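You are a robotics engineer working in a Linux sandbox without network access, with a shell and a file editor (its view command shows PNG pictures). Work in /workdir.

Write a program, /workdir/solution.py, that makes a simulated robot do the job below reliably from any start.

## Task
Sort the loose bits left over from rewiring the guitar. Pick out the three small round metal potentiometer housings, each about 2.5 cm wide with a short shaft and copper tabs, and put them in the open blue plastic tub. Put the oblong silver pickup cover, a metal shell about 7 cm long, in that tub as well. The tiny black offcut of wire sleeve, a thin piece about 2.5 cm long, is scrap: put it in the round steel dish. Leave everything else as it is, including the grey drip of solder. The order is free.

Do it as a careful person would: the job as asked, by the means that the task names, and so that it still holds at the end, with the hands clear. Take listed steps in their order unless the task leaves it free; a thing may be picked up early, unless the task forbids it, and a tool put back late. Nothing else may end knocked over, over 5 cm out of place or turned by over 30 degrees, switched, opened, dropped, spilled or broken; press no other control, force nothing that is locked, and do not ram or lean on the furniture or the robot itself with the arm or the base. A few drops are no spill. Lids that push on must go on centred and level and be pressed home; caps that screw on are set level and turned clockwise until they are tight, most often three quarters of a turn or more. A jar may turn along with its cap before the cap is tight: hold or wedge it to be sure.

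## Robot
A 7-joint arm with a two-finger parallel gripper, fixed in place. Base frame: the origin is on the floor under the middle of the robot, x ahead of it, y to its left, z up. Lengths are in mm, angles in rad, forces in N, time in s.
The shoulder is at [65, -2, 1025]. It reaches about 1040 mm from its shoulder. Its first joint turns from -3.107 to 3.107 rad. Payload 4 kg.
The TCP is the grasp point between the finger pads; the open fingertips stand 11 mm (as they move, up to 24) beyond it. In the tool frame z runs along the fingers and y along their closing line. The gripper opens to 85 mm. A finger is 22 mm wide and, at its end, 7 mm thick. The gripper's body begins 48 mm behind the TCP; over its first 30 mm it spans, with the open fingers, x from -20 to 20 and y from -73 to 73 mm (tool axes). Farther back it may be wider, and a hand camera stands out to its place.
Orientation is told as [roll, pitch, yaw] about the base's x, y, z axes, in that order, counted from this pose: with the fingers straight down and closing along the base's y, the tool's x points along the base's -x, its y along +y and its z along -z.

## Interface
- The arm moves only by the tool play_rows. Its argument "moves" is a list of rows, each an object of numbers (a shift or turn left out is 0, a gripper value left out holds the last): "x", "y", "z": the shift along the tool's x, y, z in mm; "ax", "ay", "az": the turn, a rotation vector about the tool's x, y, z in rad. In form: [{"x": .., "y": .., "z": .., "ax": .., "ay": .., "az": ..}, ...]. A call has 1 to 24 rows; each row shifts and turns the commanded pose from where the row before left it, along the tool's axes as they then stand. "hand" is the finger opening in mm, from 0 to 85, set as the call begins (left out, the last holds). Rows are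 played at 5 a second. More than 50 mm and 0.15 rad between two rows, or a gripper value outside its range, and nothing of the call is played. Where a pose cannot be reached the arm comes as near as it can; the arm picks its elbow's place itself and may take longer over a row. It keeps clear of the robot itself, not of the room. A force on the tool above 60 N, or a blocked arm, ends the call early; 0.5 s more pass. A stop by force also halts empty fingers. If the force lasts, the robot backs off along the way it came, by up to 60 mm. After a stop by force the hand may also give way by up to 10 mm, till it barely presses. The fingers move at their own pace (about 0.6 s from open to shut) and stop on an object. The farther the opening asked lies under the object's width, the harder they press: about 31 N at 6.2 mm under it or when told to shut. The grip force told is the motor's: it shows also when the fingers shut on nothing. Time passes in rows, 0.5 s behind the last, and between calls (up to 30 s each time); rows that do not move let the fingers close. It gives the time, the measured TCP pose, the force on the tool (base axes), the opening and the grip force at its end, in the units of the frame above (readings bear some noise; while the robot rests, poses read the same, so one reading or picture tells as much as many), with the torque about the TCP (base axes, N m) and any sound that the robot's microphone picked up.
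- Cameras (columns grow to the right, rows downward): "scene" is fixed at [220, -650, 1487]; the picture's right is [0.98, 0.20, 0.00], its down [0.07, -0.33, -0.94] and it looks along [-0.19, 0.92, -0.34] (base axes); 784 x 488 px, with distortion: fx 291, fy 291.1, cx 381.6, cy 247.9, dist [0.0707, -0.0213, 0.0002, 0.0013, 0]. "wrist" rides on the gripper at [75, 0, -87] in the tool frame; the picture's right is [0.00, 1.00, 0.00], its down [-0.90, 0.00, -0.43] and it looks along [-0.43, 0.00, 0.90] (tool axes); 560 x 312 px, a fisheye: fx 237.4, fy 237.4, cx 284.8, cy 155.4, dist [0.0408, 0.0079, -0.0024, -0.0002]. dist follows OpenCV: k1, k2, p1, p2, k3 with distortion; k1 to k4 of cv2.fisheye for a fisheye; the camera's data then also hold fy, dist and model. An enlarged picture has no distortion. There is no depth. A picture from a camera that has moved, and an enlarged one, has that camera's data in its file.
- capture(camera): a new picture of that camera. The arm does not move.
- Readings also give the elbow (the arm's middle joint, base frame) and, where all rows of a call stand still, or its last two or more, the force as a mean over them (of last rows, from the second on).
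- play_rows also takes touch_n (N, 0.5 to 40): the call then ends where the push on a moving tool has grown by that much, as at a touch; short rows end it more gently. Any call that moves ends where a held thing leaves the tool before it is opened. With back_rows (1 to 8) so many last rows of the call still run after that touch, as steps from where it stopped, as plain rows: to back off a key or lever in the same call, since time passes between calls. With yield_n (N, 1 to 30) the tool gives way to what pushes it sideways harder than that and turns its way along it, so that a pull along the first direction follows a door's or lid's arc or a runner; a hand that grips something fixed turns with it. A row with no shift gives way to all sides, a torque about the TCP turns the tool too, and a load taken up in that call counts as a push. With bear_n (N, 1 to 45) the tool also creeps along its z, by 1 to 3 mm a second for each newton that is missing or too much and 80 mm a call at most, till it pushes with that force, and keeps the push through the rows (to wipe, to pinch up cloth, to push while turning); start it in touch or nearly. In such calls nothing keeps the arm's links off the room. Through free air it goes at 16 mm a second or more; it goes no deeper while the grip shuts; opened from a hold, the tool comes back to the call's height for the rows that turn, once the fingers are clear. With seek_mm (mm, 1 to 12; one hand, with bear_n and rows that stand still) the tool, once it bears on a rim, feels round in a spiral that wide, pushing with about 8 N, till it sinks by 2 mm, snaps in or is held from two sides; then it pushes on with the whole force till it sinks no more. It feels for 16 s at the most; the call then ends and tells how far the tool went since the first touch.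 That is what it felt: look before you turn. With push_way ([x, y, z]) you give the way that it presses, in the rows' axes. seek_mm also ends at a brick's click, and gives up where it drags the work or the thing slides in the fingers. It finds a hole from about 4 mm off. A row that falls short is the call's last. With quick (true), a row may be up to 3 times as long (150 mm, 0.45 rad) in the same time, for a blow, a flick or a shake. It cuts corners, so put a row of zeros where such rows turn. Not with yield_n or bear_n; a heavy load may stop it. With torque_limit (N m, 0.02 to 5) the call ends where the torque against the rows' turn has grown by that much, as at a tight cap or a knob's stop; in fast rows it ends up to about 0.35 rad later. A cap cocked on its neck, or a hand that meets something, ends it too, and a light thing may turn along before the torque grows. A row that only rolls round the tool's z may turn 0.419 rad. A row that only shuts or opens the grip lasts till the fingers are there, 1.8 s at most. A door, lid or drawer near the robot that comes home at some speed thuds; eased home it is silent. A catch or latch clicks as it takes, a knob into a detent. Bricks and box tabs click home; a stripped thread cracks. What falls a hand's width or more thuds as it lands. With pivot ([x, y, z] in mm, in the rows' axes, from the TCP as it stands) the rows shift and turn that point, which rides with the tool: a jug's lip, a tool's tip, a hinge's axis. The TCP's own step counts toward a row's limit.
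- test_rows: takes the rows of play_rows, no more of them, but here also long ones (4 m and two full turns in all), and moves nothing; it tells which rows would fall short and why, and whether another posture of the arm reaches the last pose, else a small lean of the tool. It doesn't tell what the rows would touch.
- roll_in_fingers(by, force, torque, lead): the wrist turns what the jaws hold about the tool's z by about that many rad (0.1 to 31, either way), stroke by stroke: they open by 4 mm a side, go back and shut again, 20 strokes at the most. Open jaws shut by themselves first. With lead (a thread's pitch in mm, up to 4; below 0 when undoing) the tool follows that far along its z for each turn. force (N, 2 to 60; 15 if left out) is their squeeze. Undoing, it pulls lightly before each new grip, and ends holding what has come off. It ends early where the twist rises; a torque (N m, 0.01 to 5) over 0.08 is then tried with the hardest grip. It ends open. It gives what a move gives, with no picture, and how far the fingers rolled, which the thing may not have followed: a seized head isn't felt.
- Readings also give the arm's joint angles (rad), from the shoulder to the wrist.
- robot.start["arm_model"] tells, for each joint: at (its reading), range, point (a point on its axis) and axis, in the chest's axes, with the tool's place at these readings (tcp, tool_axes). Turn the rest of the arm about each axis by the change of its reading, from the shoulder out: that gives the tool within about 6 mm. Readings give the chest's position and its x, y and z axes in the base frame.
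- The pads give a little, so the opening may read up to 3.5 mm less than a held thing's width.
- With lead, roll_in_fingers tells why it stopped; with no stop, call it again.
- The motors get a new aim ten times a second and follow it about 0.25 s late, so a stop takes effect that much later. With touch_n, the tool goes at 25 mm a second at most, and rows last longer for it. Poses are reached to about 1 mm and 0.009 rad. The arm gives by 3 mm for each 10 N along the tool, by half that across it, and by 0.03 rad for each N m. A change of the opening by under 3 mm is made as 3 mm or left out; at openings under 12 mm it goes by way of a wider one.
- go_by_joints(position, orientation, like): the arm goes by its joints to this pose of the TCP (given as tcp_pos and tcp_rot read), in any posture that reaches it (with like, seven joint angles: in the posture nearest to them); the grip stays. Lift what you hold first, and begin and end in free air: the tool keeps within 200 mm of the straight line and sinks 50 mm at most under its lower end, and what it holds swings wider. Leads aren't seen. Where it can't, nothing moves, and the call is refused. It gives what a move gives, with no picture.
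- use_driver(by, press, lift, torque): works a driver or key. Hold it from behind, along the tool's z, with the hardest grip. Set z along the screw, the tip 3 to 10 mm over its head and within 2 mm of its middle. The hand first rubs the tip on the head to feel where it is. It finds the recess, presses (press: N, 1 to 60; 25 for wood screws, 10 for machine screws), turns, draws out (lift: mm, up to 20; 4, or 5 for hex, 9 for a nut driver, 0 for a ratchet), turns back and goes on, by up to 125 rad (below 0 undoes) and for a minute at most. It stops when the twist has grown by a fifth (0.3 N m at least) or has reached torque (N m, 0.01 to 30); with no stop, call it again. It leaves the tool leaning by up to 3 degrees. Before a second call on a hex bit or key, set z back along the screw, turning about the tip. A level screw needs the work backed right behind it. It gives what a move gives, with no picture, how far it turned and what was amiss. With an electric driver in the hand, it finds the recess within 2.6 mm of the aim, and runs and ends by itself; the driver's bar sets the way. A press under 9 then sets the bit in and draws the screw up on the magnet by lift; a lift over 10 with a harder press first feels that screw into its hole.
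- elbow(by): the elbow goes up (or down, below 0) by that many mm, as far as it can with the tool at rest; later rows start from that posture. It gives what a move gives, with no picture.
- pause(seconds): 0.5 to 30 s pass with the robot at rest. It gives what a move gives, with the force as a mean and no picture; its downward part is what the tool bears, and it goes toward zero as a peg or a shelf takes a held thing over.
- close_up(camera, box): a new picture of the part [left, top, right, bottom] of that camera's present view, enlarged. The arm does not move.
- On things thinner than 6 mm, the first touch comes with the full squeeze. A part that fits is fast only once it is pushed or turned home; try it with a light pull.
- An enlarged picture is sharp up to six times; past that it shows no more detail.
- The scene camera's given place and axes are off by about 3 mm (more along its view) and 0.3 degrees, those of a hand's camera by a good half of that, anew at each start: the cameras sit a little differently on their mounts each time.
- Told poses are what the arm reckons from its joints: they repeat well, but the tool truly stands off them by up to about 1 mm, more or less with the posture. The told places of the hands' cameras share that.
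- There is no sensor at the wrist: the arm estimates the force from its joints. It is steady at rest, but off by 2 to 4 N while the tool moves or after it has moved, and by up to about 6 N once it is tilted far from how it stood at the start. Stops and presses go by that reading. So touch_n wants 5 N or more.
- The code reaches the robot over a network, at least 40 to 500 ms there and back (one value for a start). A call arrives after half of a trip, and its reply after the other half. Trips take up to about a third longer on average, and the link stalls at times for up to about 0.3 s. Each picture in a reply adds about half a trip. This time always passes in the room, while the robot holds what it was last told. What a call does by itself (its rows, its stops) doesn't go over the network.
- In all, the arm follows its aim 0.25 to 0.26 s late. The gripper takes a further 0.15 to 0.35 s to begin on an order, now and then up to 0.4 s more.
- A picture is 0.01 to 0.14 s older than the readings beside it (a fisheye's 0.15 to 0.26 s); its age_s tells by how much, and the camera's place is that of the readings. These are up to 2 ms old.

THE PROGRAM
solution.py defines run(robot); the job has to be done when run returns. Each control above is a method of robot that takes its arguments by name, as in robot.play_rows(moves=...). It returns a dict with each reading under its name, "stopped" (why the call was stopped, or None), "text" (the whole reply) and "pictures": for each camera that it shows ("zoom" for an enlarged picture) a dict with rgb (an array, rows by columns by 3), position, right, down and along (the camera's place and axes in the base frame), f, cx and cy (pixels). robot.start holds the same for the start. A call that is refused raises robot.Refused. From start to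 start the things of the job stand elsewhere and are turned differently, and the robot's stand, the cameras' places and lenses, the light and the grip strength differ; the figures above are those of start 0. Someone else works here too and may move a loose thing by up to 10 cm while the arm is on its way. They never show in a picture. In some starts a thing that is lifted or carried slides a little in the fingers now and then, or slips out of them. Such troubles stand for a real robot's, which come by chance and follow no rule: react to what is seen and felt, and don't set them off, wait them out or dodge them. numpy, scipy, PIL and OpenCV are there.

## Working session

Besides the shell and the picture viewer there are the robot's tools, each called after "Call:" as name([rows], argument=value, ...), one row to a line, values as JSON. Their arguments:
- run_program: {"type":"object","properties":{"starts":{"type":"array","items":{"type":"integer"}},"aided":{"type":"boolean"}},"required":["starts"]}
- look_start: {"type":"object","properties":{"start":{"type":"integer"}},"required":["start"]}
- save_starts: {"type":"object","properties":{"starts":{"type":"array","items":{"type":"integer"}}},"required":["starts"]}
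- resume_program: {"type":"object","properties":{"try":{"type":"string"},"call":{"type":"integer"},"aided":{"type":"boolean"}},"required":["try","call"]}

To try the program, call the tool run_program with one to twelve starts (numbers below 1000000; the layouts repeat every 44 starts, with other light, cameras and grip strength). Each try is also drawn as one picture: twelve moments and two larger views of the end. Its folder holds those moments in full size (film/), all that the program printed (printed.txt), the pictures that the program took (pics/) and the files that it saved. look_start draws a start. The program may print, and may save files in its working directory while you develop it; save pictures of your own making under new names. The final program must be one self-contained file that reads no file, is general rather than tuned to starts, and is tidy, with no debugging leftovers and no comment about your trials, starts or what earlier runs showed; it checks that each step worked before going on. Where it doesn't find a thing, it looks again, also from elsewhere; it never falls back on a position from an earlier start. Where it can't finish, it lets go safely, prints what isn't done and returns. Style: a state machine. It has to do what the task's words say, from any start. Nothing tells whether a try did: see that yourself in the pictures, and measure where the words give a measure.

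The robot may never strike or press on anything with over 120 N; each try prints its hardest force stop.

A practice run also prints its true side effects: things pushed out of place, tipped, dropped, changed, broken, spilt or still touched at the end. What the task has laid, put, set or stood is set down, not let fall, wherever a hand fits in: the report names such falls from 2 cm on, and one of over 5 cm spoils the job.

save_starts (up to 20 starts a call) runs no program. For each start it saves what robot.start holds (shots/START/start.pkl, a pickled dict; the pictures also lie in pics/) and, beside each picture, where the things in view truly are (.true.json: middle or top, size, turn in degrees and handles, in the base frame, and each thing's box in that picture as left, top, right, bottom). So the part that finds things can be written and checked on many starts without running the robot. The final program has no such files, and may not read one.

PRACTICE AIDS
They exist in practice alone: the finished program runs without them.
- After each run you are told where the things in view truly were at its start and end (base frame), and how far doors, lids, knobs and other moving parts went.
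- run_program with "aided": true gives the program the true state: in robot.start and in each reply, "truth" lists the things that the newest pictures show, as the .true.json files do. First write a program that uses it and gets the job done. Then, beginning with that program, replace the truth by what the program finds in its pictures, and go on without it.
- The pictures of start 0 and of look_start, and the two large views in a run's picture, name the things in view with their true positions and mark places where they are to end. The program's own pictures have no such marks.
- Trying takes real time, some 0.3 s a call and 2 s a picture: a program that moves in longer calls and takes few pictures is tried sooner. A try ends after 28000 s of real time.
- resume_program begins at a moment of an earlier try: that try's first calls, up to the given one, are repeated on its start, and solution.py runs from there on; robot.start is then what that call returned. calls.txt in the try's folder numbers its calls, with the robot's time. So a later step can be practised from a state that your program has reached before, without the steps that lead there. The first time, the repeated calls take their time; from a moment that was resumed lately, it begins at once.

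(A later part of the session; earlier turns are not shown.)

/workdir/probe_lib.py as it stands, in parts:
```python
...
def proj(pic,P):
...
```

Call:
run_program(starts=[1,3,5,10,13,16,19,21,24,30], aided=true)

```text
start 1: the program ran to its end; ended at 31 s after 29 calls; force stops 0; side effects: none; picture: runs/006_start1/film.png
truly, at the start (base frame, mm): spare pot middle [656.0, 257.0, 770.0], turned -85.0 degrees; parts tub middle [330.0, 520.0, 782.0], turned -90.0 degrees; spare pot middle [520.0, 216.0, 770.0], turned -7.0 degrees; spare pot middle [664.0, 131.0, 770.0], turned 87.0 degrees; pickup cover middle [597.0, 216.0, 767.0], turned 51.0 degrees; sleeve offcut middle [645.0, 34.0, 762.0], turned -12.0 degrees; steel parts dish middle [350.0, 250.0, 781.0], turned 180.0 degrees; extension socket middle [368.0, 65.0, 783.0], turned -10.0 degrees; angled jack plug middle [443.0, 376.0, 766.0], turned 85.0 degrees; dry tip sponge middle [464.0, 11.0, 811.0], turned 169.0 degrees; soldering iron plug middle [360.0, 20.0, 783.0], turned -10.0 degrees; drill chuck middle [768.0, 317.0, 958.0], turned to 0.0 degrees (shut 0.0, open 360.0); drill clutch ring middle [768.0, 349.0, 958.0], turned to 0.0 degrees (shut 0.0, open 180.0); extension lead middle [195.0, 255.0, 1494.0]; soldering iron switch middle [442.0, -103.0, 846.0], slid to 0.0 (shut 0.0, open 8.0); small pick bag middle [503.0, 478.0, 769.0], turned 175.0 degrees
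truly, at the end (base frame, mm): spare pot middle [656.0, 257.0, 770.0], turned -85.0 degrees; parts tub middle [330.0, 520.0, 782.0], turned -90.0 degrees; spare pot middle [520.0, 216.0, 770.0], turned -7.0 degrees; spare pot middle [664.0, 131.0, 770.0], turned 87.0 degrees; pickup cover middle [597.0, 216.0, 767.0], turned 51.0 degrees; sleeve offcut middle [645.0, 34.0, 762.0], turned -12.0 degrees; steel parts dish middle [350.0, 250.0, 781.0], turned 180.0 degrees; dry tip sponge middle [464.0, 11.0, 811.0], turned 169.0 degrees; soldering iron switch middle [442.0, -103.0, 846.0], slid to 0.0 (shut 0.0, open 8.0); soldering iron middle [446.0, -78.0, 835.0], turned -11.0 degrees; soldering iron cord middle [497.0, -52.0, 767.0]; soldering stand middle [449.0, -64.0, 804.0], turned 169.0 degrees; extension socket middle [368.0, 65.0, 783.0], turned -10.0 degrees; soldering iron plug middle [360.0, 20.0, 783.0], turned -10.0 degrees; drill chuck middle [768.0, 317.0, 958.0], turned to 0.0 degrees (shut 0.0, open 360.0); drill clutch ring middle [768.0, 349.0, 958.0], turned to 0.0 degrees (shut 0.0, open 180.0)
truly, parts that move: drill chuck turns from 0 (shut) to 360 (open) degrees: 0 at the start, 0 to 0 on the way, 0 at the end; drill clutch ring turns from 0 (shut) to 180 (open) degrees: 0 at the start, 0 to 0 on the way, 0 at the end; soldering iron switch slides from 0 (shut) to 8 (open) mm: 0 at the start, 0 to 0 on the way, 0 at the end; drill trigger slides from 0 (shut) to 7 (open) mm: -0 at the start, -0 to -0 on the way, -0 at the end; drill battery release latch turns from 0 (shut) to 12 (open) degrees: -0 at the start, -0 to -0 on the way, -0 at the end; sixth string tuning peg turns from 0 (shut) to 360 (open) degrees: 0 at the start, 0 to 0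 on the way, 0 at the end; fifth string tuning peg turns from 0 (shut) to 360 (open) degrees: 0 at the start, 0 to 0 on the way, 0 at the end; drill direction switch slides from -4 (shut) to 4 (open) mm: -4 at the start, -4 to -4 on the way, -4 at the end

start 3: the program ran to its end; ended at 41 s after 32 calls; force stops 0; side effects: none; picture: runs/006_start3/film.png
truly, at the start (base frame, mm): spare pot middle [530.0, 360.0, 770.0], turned 180.0 degrees; parts tub middle [330.0, 620.0, 782.0], turned -90.0 degrees; spare pot middle [545.0, 295.0, 770.0], turned 39.0 degrees; spare pot middle [699.0, 250.0, 770.0], turned -24.0 degrees; pickup cover middle [779.0, 255.0, 767.0], turned -101.0 degrees; steel parts dish middle [350.0, 350.0, 781.0], turned 180.0 degrees; angled jack plug middle [443.0, 476.0, 766.0], turned 85.0 degrees; extension socket middle [367.0, 165.0, 783.0], turned -8.0 degrees; soldering iron plug middle [360.0, 120.0, 783.0], turned -8.0 degrees; fourth string tuning peg middle [287.0, 771.0, 810.0], turned to 0.0 degrees (shut 0.0, open 360.0); extension lead middle [190.0, 352.0, 1494.0]; small pick bag middle [503.0, 578.0, 769.0], turned 175.0 degrees
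truly, at the end (base frame, mm): spare pot middle [530.0, 360.0, 770.0], turned 180.0 degrees; parts tub middle [330.0, 620.0, 782.0], turned -90.0 degrees; spare pot middle [545.0, 295.0, 770.0], turned 39.0 degrees; spare pot middle [699.0, 250.0, 770.0], turned -24.0 degrees; pickup cover middle [779.0, 255.0, 767.0], turned -101.0 degrees; sleeve offcut middle [654.0, 329.0, 762.0], turned 93.0 degrees; steel parts dish middle [350.0, 350.0, 781.0], turned 180.0 degrees; drill chuck middle [768.0, 417.0, 958.0], turned to 0.0 degrees (shut 0.0, open 360.0); drill clutch ring middle [768.0, 449.0, 958.0], turned to 0.0 degrees (shut 0.0, open 180.0); solder drip middle [593.0, 258.0, 761.0], turned -180.0 degrees; drill trigger middle [767.0, 483.0, 911.0], slid to -0.0 (shut 0.0, open 7.0); bottle cap middle [852.0, 389.0, 864.0], turned 180.0 degrees; cordless drill middle [767.0, 507.0, 889.0], turned 1.0 degrees; dry tip sponge middle [464.0, 111.0, 811.0], turned 169.0 degrees; drill battery release latch middle [768.0, 424.0, 788.0], turned to -0.0 degrees (shut 0.0, open 12.0); water bottle middle [852.0, 389.0, 852.0], turned 180.0 degrees
truly, parts that move: fourth string tuning peg turns from 0 (shut) to 360 (open) degrees: 0 at the start, 0 to 0 on the way, 0 at the end; soldering iron switch slides from 0 (shut) to 8 (open) mm: 0 at the start, 0 to 0 on the way, 0 at the end; amplifier power switch turns from -22 (shut) to 22 (open) degrees: -22 at the start, -22 to -22 on the way, -22 at the end; drill chuck turns from 0 (shut) to 360 (open) degrees: 0 at the start, 0 to 0 on the way, 0 at the end; drill clutch ring turns from 0 (shut) to 180 (open) degrees: 0 at the start, 0 to 0 on the way, 0 at the end; drill trigger slides from 0 (shut) to 7 (open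) mm: -0 at the start, -0 to -0 on the way, -0 at the end; drill battery release latch turns from 0 (shut) to 12 (open) degrees: -0 at the start, -0 to -0 on the way, -0 at the end; drill direction switch slides from -4 (shut) to 4 (open) mm: -4 at the start, -4 to -4 on the way, -4 at the end

start 5: the program ran to its end; ended at 31 s after 32 calls; force stops 0; side effects: none; picture: runs/006_start5/film.png
truly, at the start (base frame, mm): spare pot middle [656.0, 129.0, 770.0], turned 154.0 degrees; parts tub middle [330.0, 570.0, 782.0], turned -90.0 degrees; spare pot middle [458.0, 301.0, 770.0], turned 151.0 degrees; spare pot middle [522.0, 269.0, 770.0], turned -134.0 degrees; pickup cover middle [628.0, 291.0, 767.0], turned 5.0 degrees; sleeve offcut middle [873.0, 187.0, 762.0], turned -146.0 degrees; steel parts dish middle [350.0, 300.0, 781.0], turned 180.0 degrees; extension socket middle [368.0, 115.0, 783.0], turned -10.0 degrees; angled jack plug middle [443.0, 426.0, 766.0], turned 85.0 degrees; soldering iron plug middle [360.0, 70.0, 783.0], turned -10.0 degrees; extension lead middle [194.0, 305.0, 1494.0]; dry tip sponge middle [464.0, 61.0, 811.0], turned 169.0 degrees
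truly, at the end (base frame, mm): spare pot middle [656.0, 129.0, 770.0], turned 154.0 degrees; parts tub middle [330.0, 570.0, 782.0], turned -90.0 degrees; spare pot middle [458.0, 301.0, 770.0], turned 151.0 degrees; spare pot middle [522.0, 269.0, 770.0], turned -134.0 degrees; pickup cover middle [628.0, 291.0, 767.0], turned 5.0 degrees; sleeve offcut middle [873.0, 187.0, 762.0], turned -146.0 degrees; steel parts dish middle [350.0, 300.0, 781.0], turned 180.0 degrees; drill chuck middle [768.0, 367.0, 958.0], turned to 0.0 degrees (shut 0.0, open 360.0); bottle cap middle [852.0, 339.0, 864.0], turned 180.0 degrees; drill clutch ring middle [768.0, 399.0, 958.0], turned to 0.0 degrees (shut 0.0, open 180.0); water bottle middle [852.0, 339.0, 852.0], turned 180.0 degrees; polishing cloth middle [832.0, 24.0, 763.0], its own corners [[827.0, 156.0, 761.0], [822.0, 153.0, 763.0], [827.0, 146.0, 764.0], [831.0, 146.0, 765.0]], 28% lying open; cordless drill middle [767.0, 457.0, 889.0], turned 1.0 degrees; drill battery release latch middle [768.0, 374.0, 788.0], turned to -0.0 degrees (shut 0.0, open 12.0); drill battery middle [767.0, 422.0, 779.0], turned 1.0 degrees; dry tip sponge middle [464.0, 61.0, 811.0], turned 169.0 degrees
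truly, parts that move: drill chuck turns from 0 (shut) to 360 (open) degrees: 0 at the start, 0 to 0 on the way, 0 at the end; soldering iron switch slides from 0 (shut) to 8 (open) mm: 0 at the start, 0 to 0 on the way, 0 at the end; drill clutch ring turns from 0 (shut) to 180 (open) degrees: 0 at the start, 0 to 0 on the way, 0 at the end; drill trigger slides from 0 (shut) to 7 (open) mm: -0 at the start, -0 to -0 on the way, -0 at the end; drill battery release latch turns from 0 (shut) to 12 (open) degrees: -0 at the start, -0 to -0 on the way, -0 at the end; tuner power key slides from 0 (shut) to 2 (open) mm: -0 at the start, -0 to -0 on the way, -0 at the end; drill direction switch slides from -4 (shut) to 4 (open) mm: -4 at the start, -4 to -4 on the way, -4 at the end

start 10: the program ran to its end; ended at 36 s after 32 calls; force stops 0; side effects: none; picture: runs/006_start10/film.png
truly, at the start (base frame, mm): spare pot middle [666.0, 310.0, 770.0], turned -132.0 degrees; parts tub middle [330.0, 570.0, 782.0], turned -90.0 degrees; spare pot middle [681.0, 256.0, 770.0], turned 108.0 degrees; spare pot middle [590.0, 250.0, 770.0], turned -10.0 degrees; pickup cover middle [757.0, 242.0, 767.0], turned -57.0 degrees; sleeve offcut middle [810.0, 209.0, 762.0], turned -100.0 degrees; steel parts dish middle [350.0, 300.0, 781.0], turned 180.0 degrees; angled jack plug middle [443.0, 426.0, 766.0], turned 85.0 degrees; extension socket middle [368.0, 115.0, 783.0], turned -10.0 degrees; soldering iron plug middle [360.0, 70.0, 783.0], turned -10.0 degrees; dry tip sponge middle [464.0, 61.0, 811.0], turned 169.0 degrees; small pick bag middle [503.0, 528.0, 769.0], turned 175.0 degrees; guitar lead middle [547.0, 533.0, 764.0];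 soldering iron middle [447.0, -28.0, 835.0], turned -11.0 degrees; soldering stand middle [449.0, -14.0, 804.0], turned 169.0 degrees; marker pen cap middle [284.0, -31.0, 767.0], turned -172.0 degrees
truly, at the end (base frame, mm): spare pot middle [666.0, 310.0, 770.0], turned -132.0 degrees; parts tub middle [330.0, 570.0, 782.0], turned -90.0 degrees; spare pot middle [681.0, 256.0, 770.0], turned 108.0 degrees; spare pot middle [590.0, 250.0, 770.0], turned -10.0 degrees; pickup cover middle [757.0, 242.0, 767.0], turned -57.0 degrees; sleeve offcut middle [810.0, 209.0, 762.0], turned -100.0 degrees; steel parts dish middle [350.0, 300.0, 781.0], turned 180.0 degrees; drill chuck middle [768.0, 367.0, 958.0], turned to 0.0 degrees (shut 0.0, open 360.0); bottle cap middle [852.0, 339.0, 864.0], turned 180.0 degrees; drill clutch ring middle [768.0, 399.0, 958.0], turned to 0.0 degrees (shut 0.0, open 180.0); drill trigger middle [767.0, 433.0, 911.0], slid to -0.0 (shut 0.0, open 7.0); water bottle middle [852.0, 339.0, 852.0], turned 180.0 degrees; cordless drill middle [767.0, 457.0, 889.0], turned 1.0 degrees; drill battery release latch middle [768.0, 374.0, 788.0], turned to -0.0 degrees (shut 0.0, open 12.0); polishing cloth middle [832.0, 24.0, 763.0], its own corners [[827.0, 156.0, 761.0], [822.0, 153.0, 763.0], [827.0, 146.0, 764.0], [831.0, 146.0, 765.0]], 28% lying open; drill battery middle [767.0, 422.0, 779.0], turned 1.0 degrees
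truly, parts that move: drill chuck turns from 0 (shut) to 360 (open) degrees: 0 at the start, 0 to 0 on the way, 0 at the end; drill clutch ring turns from 0 (shut) to 180 (open) degrees: 0 at the start, 0 to 0 on the way, 0 at the end; drill trigger slides from 0 (shut) to 7 (open) mm: -0 at the start, -0 to -0 on the way, -0 at the end; drill battery release latch turns from 0 (shut) to 12 (open) degrees: -0 at the start, -0 to -0 on the way, -0 at the end; tuner power key slides from 0 (shut) to 2 (open) mm: -0 at the start, -0 to -0 on the way, -0 at the end; drill direction switch slides from -4 (shut) to 4 (open) mm: -4 at the start, -4 to -4 on the way, -4 at the end

start 13: the program ran to its end; ended at 24 s after 29 calls; force stops 0; side effects: none; picture: runs/006_start13/film.png
truly, at the start (base frame, mm): spare pot middle [534.0, 313.0, 770.0], turned -38.0 degrees; parts tub middle [380.0, 620.0, 782.0], turned -90.0 degrees; spare pot middle [718.0, 287.0, 770.0], turned -14.0 degrees; spare pot middle [829.0, 307.0, 770.0], turned -70.0 degrees; pickup cover middle [837.0, 245.0, 767.0], turned -166.0 degrees; steel parts dish middle [400.0, 350.0, 781.0], turned 180.0 degrees; dry tip sponge middle [514.0, 111.0, 811.0], turned 169.0 degrees; soldering iron middle [497.0, 22.0, 835.0], turned -11.0 degrees; extension socket middle [418.0, 165.0, 783.0], turned -10.0 degrees; soldering iron plug middle [410.0, 120.0, 783.0], turned -10.0 degrees; soldering stand middle [499.0, 36.0, 804.0], turned 169.0 degrees; soldering iron cord middle [547.0, 48.0, 767.0]; marker pen cap middle [334.0, 19.0, 767.0], turned -172.0 degrees; marker pen middle [340.0, -27.0, 766.0], turned -172.0 degrees; angled jack plug middle [493.0, 476.0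, 766.0], turned 85.0 degrees; drill chuck middle [818.0, 416.0, 958.0], turned to 0.0 degrees (shut 0.0, open 360.0)
truly, at the end (base frame, mm): spare pot middle [534.0, 313.0, 770.0], turned -38.0 degrees; parts tub middle [380.0, 620.0, 782.0], turned -90.0 degrees; spare pot middle [718.0, 287.0, 770.0], turned -14.0 degrees; spare pot middle [829.0, 307.0, 770.0], turned -70.0 degrees; pickup cover middle [837.0, 245.0, 767.0], turned -166.0 degrees; sleeve offcut middle [725.0, 201.0, 762.0], turned -28.0 degrees; steel parts dish middle [400.0, 350.0, 781.0], turned 180.0 degrees; dry tip sponge middle [514.0, 111.0, 811.0], turned 169.0 degrees; solder drip middle [643.0, 258.0, 761.0], turned -180.0 degrees; drill chuck middle [818.0, 416.0, 958.0], turned to 0.0 degrees (shut 0.0, open 360.0); soldering iron switch middle [492.0, -3.0, 846.0], slid to 0.0 (shut 0.0, open 8.0); soldering iron middle [497.0, 22.0, 835.0], turned -11.0 degrees; soldering iron cord middle [547.0, 48.0, 767.0]; drill clutch ring middle [818.0, 449.0, 958.0], turned to 0.0 degrees (shut 0.0, open 180.0); soldering stand middle [499.0, 36.0, 804.0], turned 169.0 degrees; bottle cap middle [902.0, 389.0, 864.0], turned 180.0 degrees
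truly, parts that move: drill chuck turns from 0 (shut) to 360 (open) degrees: 0 at the start, 0 to 0 on the way, 0 at the end; soldering iron switch slides from 0 (shut) to 8 (open) mm: 0 at the start, 0 to 0 on the way, 0 at the end; drill clutch ring turns from 0 (shut) to 180 (open) degrees: 0 at the start, 0 to 0 on the way, 0 at the end; drill trigger slides from 0 (shut) to 7 (open) mm: -0 at the start, -0 to -0 on the way, -0 at the end; drill battery release latch turns from 0 (shut) to 12 (open) degrees: -0 at the start, -0 to -0 on the way, -0 at the end; drill direction switch slides from -4 (shut) to 4 (open) mm: -4 at the start, -4 to -4 on the way, -4 at the end

start 16: the program ran to its end; ended at 32 s after 29 calls; force stops 0; side effects: none; picture: runs/006_start16/film.png
truly, at the start (base frame, mm): spare pot middle [743.0, 210.0, 770.0], turned 104.0 degrees; parts tub middle [330.0, 520.0, 782.0], turned -90.0 degrees; spare pot middle [664.0, 225.0, 770.0], turned 55.0 degrees; spare pot middle [665.0, 170.0, 770.0], turned -56.0 degrees; pickup cover middle [837.0, 179.0, 767.0], turned -2.0 degrees; steel parts dish middle [350.0, 250.0, 781.0], turned 180.0 degrees; extension socket middle [368.0, 65.0, 783.0], turned -10.0 degrees; dry tip sponge middle [464.0, 12.0, 811.0], turned 169.0 degrees; soldering iron plug middle [360.0, 21.0, 783.0], turned -10.0 degrees; angled jack plug middle [443.0, 376.0, 766.0], turned 85.0 degrees; soldering iron switch middle [442.0, -103.0, 846.0], slid to 0.0 (shut 0.0, open 8.0); soldering iron middle [447.0, -78.0, 835.0], turned -11.0 degrees; soldering stand middle [449.0, -64.0, 804.0], turned 169.0 degrees; soldering iron cord middle [497.0, -52.0, 767.0]; marker pen cap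 middle [284.0, -81.0, 767.0], turned -172.0 degrees; drill chuck middle [768.0, 317.0, 958.0], turned to 0.0 degrees (shut 0.0, open 360.0)
truly, at the end (base frame, mm): spare pot middle [743.0, 210.0, 770.0], turned 104.0 degrees; parts tub middle [330.0, 520.0, 782.0], turned -90.0 degrees; spare pot middle [664.0, 225.0, 770.0], turned 55.0 degrees; spare pot middle [665.0, 170.0, 770.0], turned -56.0 degrees; pickup cover middle [837.0, 179.0, 767.0], turned -2.0 degrees; sleeve offcut middle [814.0, 230.0, 762.0], turned 164.0 degrees; steel parts dish middle [350.0, 250.0, 781.0], turned 180.0 degrees; drill chuck middle [768.0, 317.0, 958.0], turned to 0.0 degrees (shut 0.0, open 360.0); drill clutch ring middle [768.0, 349.0, 958.0], turned to 0.0 degrees (shut 0.0, open 180.0); bottle cap middle [851.0, 289.0, 864.0], turned 180.0 degrees; drill trigger middle [767.0, 384.0, 911.0], slid to -0.0 (shut 0.0, open 7.0); water bottle middle [851.0, 289.0, 852.0], turned 180.0 degrees; cordless drill middle [767.0, 408.0, 889.0], turned 1.0 degrees; drill battery release latch middle [768.0, 324.0, 788.0], turned to -0.0 degrees (shut 0.0, open 12.0); drill battery middle [767.0, 373.0, 779.0], turned 1.0 degrees; polishing cloth middle [832.0, -26.0, 763.0], its own corners [[827.0, 106.0, 761.0], [822.0, 103.0, 763.0], [827.0, 97.0, 764.0], [831.0, 96.0, 765.0]], 28% lying open
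truly, parts that move: soldering iron switch slides from 0 (shut) to 8 (open) mm: 0 at the start, 0 to 0 on the way, 0 at the end; drill chuck turns from 0 (shut) to 360 (open) degrees: 0 at the start, 0 to 0 on the way, 0 at the end; drill clutch ring turns from 0 (shut) to 180 (open) degrees: 0 at the start, 0 to 0 on the way, 0 at the end; drill trigger slides from 0 (shut) to 7 (open) mm: -0 at the start, -0 to -0 on the way, -0 at the end; drill battery release latch turns from 0 (shut) to 12 (open) degrees: -0 at the start, -0 to -0 on the way, -0 at the end; sixth string tuning peg turns from 0 (shut) to 360 (open) degrees: 0 at the start, 0 to 0 on the way, 0 at the end; fifth string tuning peg turns from 0 (shut) to 360 (open) degrees: 0 at the start, 0 to 0 on the way, 0 at the end; drill direction switch slides from -4 (shut) to 4 (open) mm: -4 at the start, -4 to -4 on the way, -4 at the end

start 19: the program ran to its end; ended at 34 s after 32 calls; force stops 0; side effects: none; picture: runs/006_start19/film.png
truly, at the start (base frame, mm): spare pot middle [592.0, 267.0, 770.0], turned -43.0 degrees; parts tub middle [330.0, 520.0, 782.0], turned -90.0 degrees; spare pot middle [672.0, 200.0, 770.0], turned 7.0 degrees; spare pot middle [566.0, 223.0, 770.0], turned 15.0 degrees; pickup cover middle [489.0, 236.0, 767.0], turned -93.0 degrees; steel parts dish middle [350.0, 250.0, 781.0], turned 180.0 degrees; extension lead middle [167.0, 262.0, 1496.0]; angled jack plug middle [443.0, 376.0, 766.0], turned 85.0 degrees; extension socket middle [368.0, 65.0, 783.0], turned -10.0 degrees
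truly, at the end (base frame, mm): spare pot middle [592.0, 267.0, 770.0], turned -43.0 degrees; parts tub middle [330.0, 520.0, 782.0], turned -90.0 degrees; spare pot middle [672.0, 200.0, 770.0], turned 7.0 degrees; spare pot middle [566.0, 223.0, 770.0], turned 15.0 degrees; pickup cover middle [489.0, 236.0, 767.0], turned -93.0 degrees; sleeve offcut middle [868.0, 131.0, 762.0], turned 1.0 degrees; steel parts dish middle [350.0, 250.0, 781.0], turned 180.0 degrees; drill chuck middle [768.0, 317.0, 958.0], turned to 0.0 degrees (shut 0.0, open 360.0); bottle cap middle [851.0, 289.0, 864.0], turned 180.0 degrees; drill clutch ring middle [768.0, 349.0, 958.0], turned to 0.0 degrees (shut 0.0, open 180.0); water bottle middle [851.0, 289.0, 852.0], turned 180.0 degrees; cordless drill middle [767.0, 408.0, 889.0], turned 1.0 degrees; polishing cloth middle [832.0, -26.0, 763.0], its own corners [[827.0, 106.0, 761.0], [822.0, 103.0, 763.0], [827.0, 97.0, 764.0], [831.0, 96.0, 765.0]], 28% lying open; drill battery release latch middle [768.0, 324.0, 788.0], turned to -0.0 degrees (shut 0.0, open 12.0); drill battery middle [767.0, 373.0, 779.0], turned 1.0 degrees; bagged pickup cover middle [1045.0, 101.0, 778.0]
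truly, parts that move: drill chuck turns from 0 (shut) to 360 (open) degrees: 0 at the start, 0 to 0 on the way, 0 at the end; soldering iron switch slides from 0 (shut) to 8 (open) mm: 0 at the start, 0 to 0 on the way, 0 at the end; drill clutch ring turns from 0 (shut) to 180 (open) degrees: 0 at the start, 0 to 0 on the way, 0 at the end; drill trigger slides from 0 (shut) to 7 (open) mm: -0 at the start, -0 to -0 on the way, -0 at the end; drill battery release latch turns from 0 (shut) to 12 (open) degrees: -0 at the start, -0 to -0 on the way, -0 at the end; tuner power key slides from 0 (shut) to 2 (open) mm: -0 at the start, -0 to -0 on the way, -0 at the end; sixth string tuning peg turns from 0 (shut) to 360 (open) degrees: 0 at the start, 0 to 0 on the way, 0 at the end; fifth string tuning peg turns from 0 (shut) to 360 (open) degrees: 0 at the start, 0 to 0 on the way, 0 at the end

start 21: the program ran to its end; ended at 29 s after 29 calls; force stops 0; side effects: none; picture: runs/006_start21/film.png
truly, at the start (base frame, mm): spare pot middle [530.0, 360.0, 770.0], turned 180.0 degrees; parts tub middle [330.0, 620.0, 782.0], turned -90.0 degrees; spare pot middle [736.0, 346.0, 770.0], turned 165.0 degrees; spare pot middle [741.0, 282.0, 770.0], turned 164.0 degrees; pickup cover middle [680.0, 178.0, 767.0], turned 132.0 degrees; steel parts dish middle [350.0, 350.0, 781.0], turned 180.0 degrees; dry tip sponge middle [464.0, 111.0, 811.0], turned 169.0 degrees; soldering iron switch middle [442.0, -3.0, 846.0], slid to 0.0 (shut 0.0, open 8.0); soldering iron middle [447.0, 22.0, 835.0], turned -11.0 degrees; extension socket middle [368.0, 165.0, 783.0], turned -10.0 degrees; soldering iron plug middle [360.0, 120.0, 783.0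], turned -10.0 degrees; soldering stand middle [449.0, 36.0, 804.0], turned 169.0 degrees; soldering iron cord middle [497.0, 48.0, 767.0]; marker pen cap middle [284.0, 19.0, 767.0], turned -172.0 degrees; marker pen middle [290.0, -27.0, 766.0], turned -172.0 degrees; angled jack plug middle [443.0, 476.0, 766.0], turned 85.0 degrees
truly, at the end (base frame, mm): spare pot middle [530.0, 360.0, 770.0], turned 180.0 degrees; parts tub middle [330.0, 620.0, 782.0], turned -90.0 degrees; spare pot middle [736.0, 346.0, 770.0], turned 165.0 degrees; spare pot middle [741.0, 282.0, 770.0], turned 164.0 degrees; pickup cover middle [680.0, 178.0, 767.0], turned 132.0 degrees; sleeve offcut middle [788.0, 220.0, 762.0], turned 56.0 degrees; steel parts dish middle [350.0, 350.0, 781.0], turned 180.0 degrees; drill chuck middle [768.0, 417.0, 958.0], turned to 0.0 degrees (shut 0.0, open 360.0); bottle cap middle [852.0, 389.0, 864.0], turned 180.0 degrees; drill clutch ring middle [768.0, 449.0, 958.0], turned to 0.0 degrees (shut 0.0, open 180.0); water bottle middle [852.0, 389.0, 852.0], turned 180.0 degrees; drill trigger middle [767.0, 483.0, 911.0], slid to -0.0 (shut 0.0, open 7.0); polishing cloth middle [832.0, 74.0, 763.0], its own corners [[828.0, 206.0, 761.0], [822.0, 203.0, 763.0], [827.0, 196.0, 764.0], [831.0, 196.0, 765.0]], 28% lying open; cordless drill middle [767.0, 507.0, 889.0], turned 1.0 degrees; drill battery release latch middle [768.0, 424.0, 788.0], turned to -0.0 degrees (shut 0.0, open 12.0); dry tip sponge middle [464.0, 111.0, 811.0], turned 169.0 degrees
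truly, parts that move: soldering iron switch slides from 0 (shut) to 8 (open) mm: 0 at the start, 0 to 0 on the way, 0 at the end; drill chuck turns from 0 (shut) to 360 (open) degrees: 0 at the start, 0 to 0 on the way, 0 at the end; drill clutch ring turns from 0 (shut) to 180 (open) degrees: 0 at the start, 0 to 0 on the way, 0 at the end; drill trigger slides from 0 (shut) to 7 (open) mm: -0 at the start, -0 to -0 on the way, -0 at the end; drill battery release latch turns from 0 (shut) to 12 (open) degrees: -0 at the start, -0 to -0 on the way, -0 at the end; drill direction switch slides from -4 (shut) to 4 (open) mm: -4 at the start, -4 to -4 on the way, -4 at the end

start 24: the program ran to its end; ended at 16 s after 29 calls; force stops 0; side effects: extension cord is still touched; picture: runs/006_start24/film.png
truly, at the start (base frame, mm): spare pot middle [706.0, 142.0, 770.0], turned -97.0 degrees; parts tub middle [380.0, 520.0, 782.0], turned -90.0 degrees; spare pot middle [630.0, 196.0, 770.0], turned -19.0 degrees; spare pot middle [668.0, 252.0, 770.0], turned -53.0 degrees; pickup cover middle [808.0, 233.0, 767.0], turned -102.0 degrees; sleeve offcut middle [701.0, 57.0, 762.0], turned -11.0 degrees; steel parts dish middle [400.0, 250.0, 781.0], turned 180.0 degrees; soldering iron middle [496.0, -78.0, 835.0], turned -11.0 degrees; soldering stand middle [499.0, -64.0, 804.0], turned 169.0 degrees; dry tip sponge middle [514.0, 11.0, 811.0], turned 169.0 degrees; marker pen middle [340.0, -127.0, 766.0], turned -172.0 degrees; marker pen cap middle [334.0, -81.0, 767.0], turned -172.0 degrees; soldering iron plug middle [410.0, 20.0, 783.0], turned -10.0 degrees; soldering iron cord middle [547.0, -52.0, 767.0]; extension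 socket middle [418.0, 65.0, 783.0], turned -10.0 degrees; wiring jig middle [690.0, -260.0, 777.0], turned 180.0 degrees
truly, at the end (base frame, mm): spare pot middle [706.0, 142.0, 770.0], turned -97.0 degrees; parts tub middle [380.0, 520.0, 782.0], turned -90.0 degrees; spare pot middle [630.0, 196.0, 770.0], turned -19.0 degrees; spare pot middle [668.0, 252.0, 770.0], turned -53.0 degrees; pickup cover middle [808.0, 233.0, 767.0], turned -102.0 degrees; sleeve offcut middle [701.0, 57.0, 762.0], turned -11.0 degrees; steel parts dish middle [400.0, 250.0, 781.0], turned 180.0 degrees; dry tip sponge middle [514.0, 11.0, 811.0], turned 169.0 degrees; extension socket middle [418.0, 65.0, 783.0], turned -12.0 degrees; soldering iron plug middle [409.0, 21.0, 783.0], turned -12.0 degrees; soldering iron middle [496.0, -78.0, 835.0], turned -11.0 degrees; soldering stand middle [499.0, -64.0, 804.0], turned 169.0 degrees; soldering iron cord middle [547.0, -52.0, 767.0]; marker pen cap middle [334.0, -81.0, 767.0], turned -172.0 degrees; solder drip middle [643.0, 158.0, 761.0], turned -180.0 degrees; marker pen middle [340.0, -127.0, 766.0], turned -172.0 degrees
truly, parts that move: soldering iron switch slides from 0 (shut) to 8 (open) mm: 0 at the start, 0 to 0 on the way, 0 at the end
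 [420.3, 90.9, 1099.1] [0.0, -0.002, -0.77] F [-0.8, 0.7, 1.4] gap 85.2 0.0 q [1.096, 0.944, 2.171, 1.562, -0.855, 2.051, -3.063] el [231.0, 299.0, 1267.0] None
move [ 440.  110. 1060.] -2.86 [0.43 0.12] t 4.4 [419.3, 90.3, 1097.8] [0.007, -0.005, -0.778] F [-0.6, 3.5, 1.6] gap 85.2 0.2 q [1.101, 0.946, 2.178, 1.576, -0.855, 2.044, -3.065] el [229.1, 299.9, 1267.0] None
move [ 620.   30. 1060.] -3.09 [0.44 0.02] t 5.6 [420.4, 89.6, 1097.7] [0.007, -0.005, -0.778] F [-1.0, 2.5, 0.7] gap 85.2 0.0 q [1.098, 0.944, 2.175, 1.573, -0.857, 2.044, -3.065] el [231.2, 298.8, 1266.9] None
move [ 780.  100. 1060.] -3.00 [0.44 0.06] t 6.9 [420.3, 88.4, 1096.8] [0.007, -0.005, -0.787] F [-0.7, 1.9, 1.3] gap 85.2 0.0 q [1.094, 0.948, 2.176, 1.576, -0.859, 2.042, -3.068] el [232.1, 299.0, 1266.0] None
move [ 740.  280. 1060.] -2.75 [0.41 0.17] t 8.1 [421.1, 88.3, 1095.5] [0.014, -0.01, -0.789] F [-0.5, 1.6, 2.3] gap 85.2 0.1 q [1.091, 0.956, 2.189, 1.583, -0.869, 2.047, -3.058] el [233.9, 300.9, 1262.9] None
move [ 560.  270. 1060.] -2.65 [0.39 0.21] t 9.4 [421.4, 88.4, 1094.7] [0.014, -0.01, -0.796] F [-0.3, 1.8, 3.2] gap 85.2 0.0 q [1.089, 0.96, 2.19, 1.587, -0.871, 2.047, -3.063] el [234.8, 301.1, 1262.0] None
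move [ 400.  380. 1060.] -2.30 [0.3  0.33] t 10.6 [421.4, 88.5, 1094.7] [0.021, -0.016, -0.796] F [0.4, 2.4, 2.8] gap 85.2 0.0 q [1.096, 0.96, 2.196, 1.593, -0.874, 2.042, -3.061] el [232.8, 301.9, 1262.0] None
move [ 627.9  124.8 1060. ] -2.93 [0.43 0.1 ] t 11.9 [421.3, 88.4, 1093.5] [0.021, -0.016, -0.805] F [0.2, 2.3, 2.4] gap 85.2 0.0 q [1.094, 0.963, 2.197, 1.597, -0.874, 2.042, -3.067] el [234.2, 302.0, 1260.9] None
move [ 554.3  170.  1060. ] -2.81 [0.42 0.14] t 12.9 [421.3, 88.4, 1092.8] [0.021, -0.016, -0.805] F [0.7, 1.9, 2.9] gap 85.2 0.0 q [1.094, 0.965, 2.196, 1.6, -0.876, 2.04, -3.067] el [234.0, 302.9, 1259.9] None
move [ 594.1  221.4 1060. ] -2.75 [0.41 0.17] t 14.0 [421.1, 87.2, 1092.9] [0.028, -0.019, -0.815] F [0.7, 3.0, 1.7] gap 85.2 0.0 q [1.089, 0.974, 2.213, 1.607, -0.885, 2.049, -3.06] el [235.9, 303.9, 1257.0] None
move [ 731.6  209.2 1060. ] -2.84 [0.42 0.13] t 15.0 [422.2, 87.4, 1091.7] [0.028, -0.021, -0.813] F [-0.4, 3.5, 0.6] gap 85.2 0.1 q [1.087, 0.976, 2.211, 1.607, -0.887, 2.046, -3.06] el [236.8, 304.0, 1256.0] None
move [ 621.3   49.9 1060. ] -3.05 [0.44 0.04] t 16.0 [422.5, 86.3, 1090.4] [0.028, -0.021, -0.822] F [-0.2, 2.9, 1.5] gap 85.2 0.1 q [1.086, 0.977, 2.211, 1.611, -0.888, 2.046, -3.065] el [238.0, 304.0, 1256.1] None

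start 30: the program ran to its end; ended at 29 s after 29 calls; force stops 0; side effects: none; picture: runs/006_start30/film.png
truly, at the start (base frame, mm): spare pot middle [681.0, 252.0, 770.0], turned -110.0 degrees; parts tub middle [330.0, 620.0, 782.0], turned -90.0 degrees; spare pot middle [645.0, 360.0, 770.0], turned -174.0 degrees; spare pot middle [459.0, 363.0, 770.0], turned -87.0 degrees; pickup cover middle [728.0, 348.0, 767.0], turned 139.0 degrees; steel parts dish middle [350.0, 350.0, 781.0], turned 180.0 degrees; dry tip sponge middle [464.0, 111.0, 811.0], turned 169.0 degrees; extension socket middle [368.0, 165.0, 783.0], turned -10.0 degrees; soldering iron plug middle [360.0, 120.0, 783.0], turned -10.0 degrees; soldering iron middle [447.0, 22.0, 835.0], turned -11.0 degrees; soldering stand middle [449.0, 36.0, 804.0], turned 169.0 degrees; soldering iron cord middle [497.0, 48.0, 767.0]; angled jack plug middle [443.0, 476.0, 766.0], turned 85.0 degrees; extension lead middle [195.0, 355.0, 1494.0]; marker pen cap middle [284.0, 19.0, 767.0], turned -172.0 degrees; drill chuck middle [768.0, 417.0, 958.0], turned to 0.0 degrees (shut 0.0, open 360.0)
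truly, at the end (base frame, mm): spare pot middle [681.0, 252.0, 770.0], turned -110.0 degrees; parts tub middle [330.0, 620.0, 782.0], turned -90.0 degrees; spare pot middle [645.0, 360.0, 770.0], turned -174.0 degrees; spare pot middle [459.0, 363.0, 770.0], turned -87.0 degrees; pickup cover middle [728.0, 348.0, 767.0], turned 139.0 degrees; sleeve offcut middle [781.0, 249.0, 762.0], turned -95.0 degrees; steel parts dish middle [350.0, 350.0, 781.0], turned 180.0 degrees; drill chuck middle [768.0, 417.0, 958.0], turned to 0.0 degrees (shut 0.0, open 360.0); drill clutch ring middle [768.0, 449.0, 958.0], turned to 0.0 degrees (shut 0.0, open 180.0); bottle cap middle [852.0, 389.0, 864.0], turned 180.0 degrees; drill trigger middle [767.0, 483.0, 911.0], slid to -0.0 (shut 0.0, open 7.0); water bottle middle [852.0, 389.0, 852.0], turned 180.0 degrees; cordless drill middle [767.0, 507.0, 889.0], turned 1.0 degrees; drill battery release latch middle [768.0, 424.0, 788.0], turned to -0.0 degrees (shut 0.0, open 12.0); polishing cloth middle [832.0, 74.0, 763.0], its own corners [[828.0, 206.0, 761.0], [822.0, 203.0, 763.0], [827.0, 196.0, 764.0], [831.0, 196.0, 765.0]], 28% lying open; dry tip sponge middle [464.0, 111.0, 811.0], turned 169.0 degrees
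truly, parts that move: drill chuck turns from 0 (shut) to 360 (open) degrees: 0 at the start, 0 to 0 on the way, 0 at the end; soldering iron switch slides from 0 (shut) to 8 (open) mm: 0 at the start, 0 to 0 on the way, 0 at the end; drill clutch ring turns from 0 (shut) to 180 (open) degrees: 0 at the start, 0 to 0 on the way, 0 at the end; drill trigger slides from 0 (shut) to 7 (open) mm: -0 at the start, -0 to -0 on the way, -0 at the end; drill battery release latch turns from 0 (shut) to 12 (open) degrees: -0 at the start, -0 to -0 on the way, -0 at the end; drill direction switch slides from -4 (shut) to 4 (open) mm: -4 at the start, -4 to -4 on the way, -4 at the end
```

```bash
cd /workdir; python3 -c "
import pickle,numpy as np,json
for s in range(34):
    try: d=pickle.load(open(f'shots/{s}/start.pkl','rb'))
    except: continue
    p=d['tcp_pos'];print(s,np.round(p).astype(int),'az%.0f'%np.degrees(np.arctan2(p[1],p[0]-60)),np.round(d['joint angles'],1),np.round(d['elbow']).astype(int))
"
```

```text
0 [ 251  410 1054] az65 [ 1.1  0.3 -0.   1.4  0.   1.4  2. ] [ 129  126 1420]
1 [ 396  233 1119] az35 [ 0.4  0.2 -0.2  1.4  0.1  1.6  2.5] [ 152   35 1434]
2 [ 460  138 1023] az19 [-0.3  0.4 -0.9  1.6  0.3  1.3  2.5] [ 223  -54 1409]
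3 [ 199  415 1051] az72 [ 1.2  0.3 -0.   1.5  0.   1.4  1.9] [ 109  120 1425]
4 [ 434  153 1122] az22 [-0.1  0.3 -0.7  1.4  0.2  1.6  2.6] [ 171  -20 1430]
5 [ 281  313 1097] az55 [ 0.9  0.2 -0.1  1.5  0.   1.5  2.2] [ 108   53 1440]
6 [ 453  135 1101] az19 [-0.3  0.4 -0.9  1.4  0.3  1.5  2.5] [ 200  -51 1419]
7 [ 257  357 1079] az61 [ 1.   0.2 -0.1  1.5  0.   1.4  2.1] [ 115   80 1434]
8 [ 438   -8 1064] az-1 [ 2.1 -0.7  1.4  1.6  0.7  1.6  2.4] [ 212 -226 1346]
9 [ 393  245 1126] az36 [ 0.5  0.2 -0.1  1.3  0.   1.6  2.5] [ 149   47 1433]
10 [ 317  308 1061] az50 [ 0.9  0.2 -0.   1.6  0.   1.4  2.3] [ 125   67 1435]
11 [ 409  174 1099] az26 [-0.1  0.3 -0.7  1.5  0.2  1.5  2.5] [ 161  -16 1433]
12 [ 459  -34 1093] az-5 [ 2.1 -0.7  1.4  1.5  0.7  1.8  2.5] [ 222 -230 1338]
13 [ 484  135 1064] az18 [-0.2  0.4 -0.8  1.4  0.3  1.5  2.5] [ 229  -47 1407]
14 [ 455   63 1080] az9 [-0.6  0.4 -1.1  1.5  0.4  1.5  2.6] [ 186  -97 1415]
15 [ 415 -167 1095] az-25 [ 0.   0.2  0.6  1.5 -0.1  1.5 -2.6] [ 149   -3 1436]
16 [ 395  184 1052] az29 [-0.   0.2 -0.6  1.6  0.1  1.3  2.5] [ 156   -7 1434]
17 [ 420  187 1106] az27 [ 0.1  0.3 -0.5  1.4  0.1  1.5  2.5] [ 165    4 1432]
18 [ 510    6 1059] az1 [-0.6  0.6 -1.1  1.4  0.5  1.5  2.7] [ 231 -138 1384]
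19 [ 196  321 1101] az67 [ 1.2  0.1 -0.   1.6  0.   1.5  2. ] [  79   31 1444]
20 [ 296  374 1021] az58 [1.  0.3 0.  1.5 0.  1.3 2.1] [ 140  116 1421]
21 [ 442  125 1029] az18 [-0.4  0.4 -1.1  1.6  0.4  1.3  2.4] [ 214  -79 1408]
22 [ 429  164 1089] az24 [ 0.   0.3 -0.5  1.5  0.1  1.5  2.6] [ 166   -3 1432]
23 [ 426   14 1069] az2 [ 2.1 -0.7  1.4  1.7  0.7  1.6  2.4] [ 209 -214 1356]
24 [ 438 -140 1074] az-20 [-0.   0.2  0.4  1.5 -0.1  1.4 -2.7] [ 156   -9 1434]
25 [ 480  -72 1051] az-10 [ 0.3  0.3  0.6  1.5 -0.2  1.4 -2.8] [ 190   32 1424]
26 [ 459  252 1028] az32 [ 0.3  0.4 -0.4  1.4  0.2  1.3  2.4] [ 228   51 1407]
27 [ 450  -93 1034] az-13 [ 0.3  0.3  0.7  1.6 -0.2  1.3 -2.7] [ 172   26 1430]
28 [ 460   11 1068] az2 [-0.8  0.7 -1.6  1.5  0.7  1.7  2.4] [ 237 -209 1344]
30 [ 388  246 1122] az37 [ 0.6  0.2 -0.1  1.3  0.   1.6  2.5] [ 145   47 1434]
31 [ 312  337 1050] az53 [ 0.9  0.3 -0.   1.5  0.   1.3  2.2] [ 135   87 1430]
32 [ 282  363 1102] az59 [ 1.   0.3  0.   1.4 -0.   1.5  2.1] [ 122   93 1431]
33 [ 416  244 1090] az34 [ 0.4  0.3 -0.3  1.4  0.1  1.5  2.5] [ 175   44 1427]
```

```bash
cd /workdir
cat > seg0.py <<'E'
import pickle,cv2,numpy as np
from probe_lib import proj
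rows=[]
for s in [1,3,5,10,13,16,19,21,30]:
    o,t,tops=pickle.load(open(f'runs/006_start{s}/survey.pkl','rb'))
    im=cv2.GaussianBlur(o[3]['rgb'].astype(np.float32),(0,0),1)
    L=np.log(im+6);a=L[...,0]-L[...,2];b=L[...,1]-(L[...,0]+L[...,2])/2
    ma,mb=np.median(a),np.median(b);m=abs(a-ma)<.12
    print(s,'burlap',np.median(im[m],0).round(),ma.round(2),mb.round(3),a[m].std().round(3),b[m].std().round(3),'n',len(tops))
    r=[]
    for pic,tr in tops:
        th=[x for x in t if x['name'] in ('spare pot','pickup cover','sleeve offcut')][len(r)]
        u,v=proj(pic,th['centre']);k=pic['f']/410*45
        M=np.float32([[k/45*0.6,0,u-k/45*0.6*75],[0,k/45*0.6,v-k/45*0.6*75]])
        r.append(cv2.warpAffine(pic['rgb'][...,::-1].copy(),M,(150,150),flags=cv2.WARP_INVERSE_MAP|cv2.INTER_LINEAR))
    while len(r)<5:r.append(r[0]*0)
    rows.append(np.hstack(r))
rows.append(rows[0]*0)
cv2.imwrite('m1.png',np.hstack([np.vstack(rows[:5]),np.vstack(rows[5:])]))
E
python3 seg0.py
```

```text
1 burlap [156. 137. 114.] 0.28 0.017 0.028 0.011 n 5
3 burlap [159. 143. 125.] 0.22 0.011 0.03 0.009 n 5
5 burlap [146. 120.  94.] 0.4 0.02 0.031 0.011 n 5
10 burlap [128. 118. 102.] 0.19 0.026 0.03 0.011 n 5
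13 burlap [170. 136. 106.] 0.43 0.005 0.032 0.009 n 5
16 burlap [151. 127. 102.] 0.35 0.015 0.03 0.011 n 5
19 burlap [131. 113.  90.] 0.33 0.029 0.03 0.011 n 5
21 burlap [149. 126. 101.] 0.35 0.019 0.03 0.01 n 5
30 burlap [160. 136. 110.] 0.34 0.018 0.032 0.01 n 5
```

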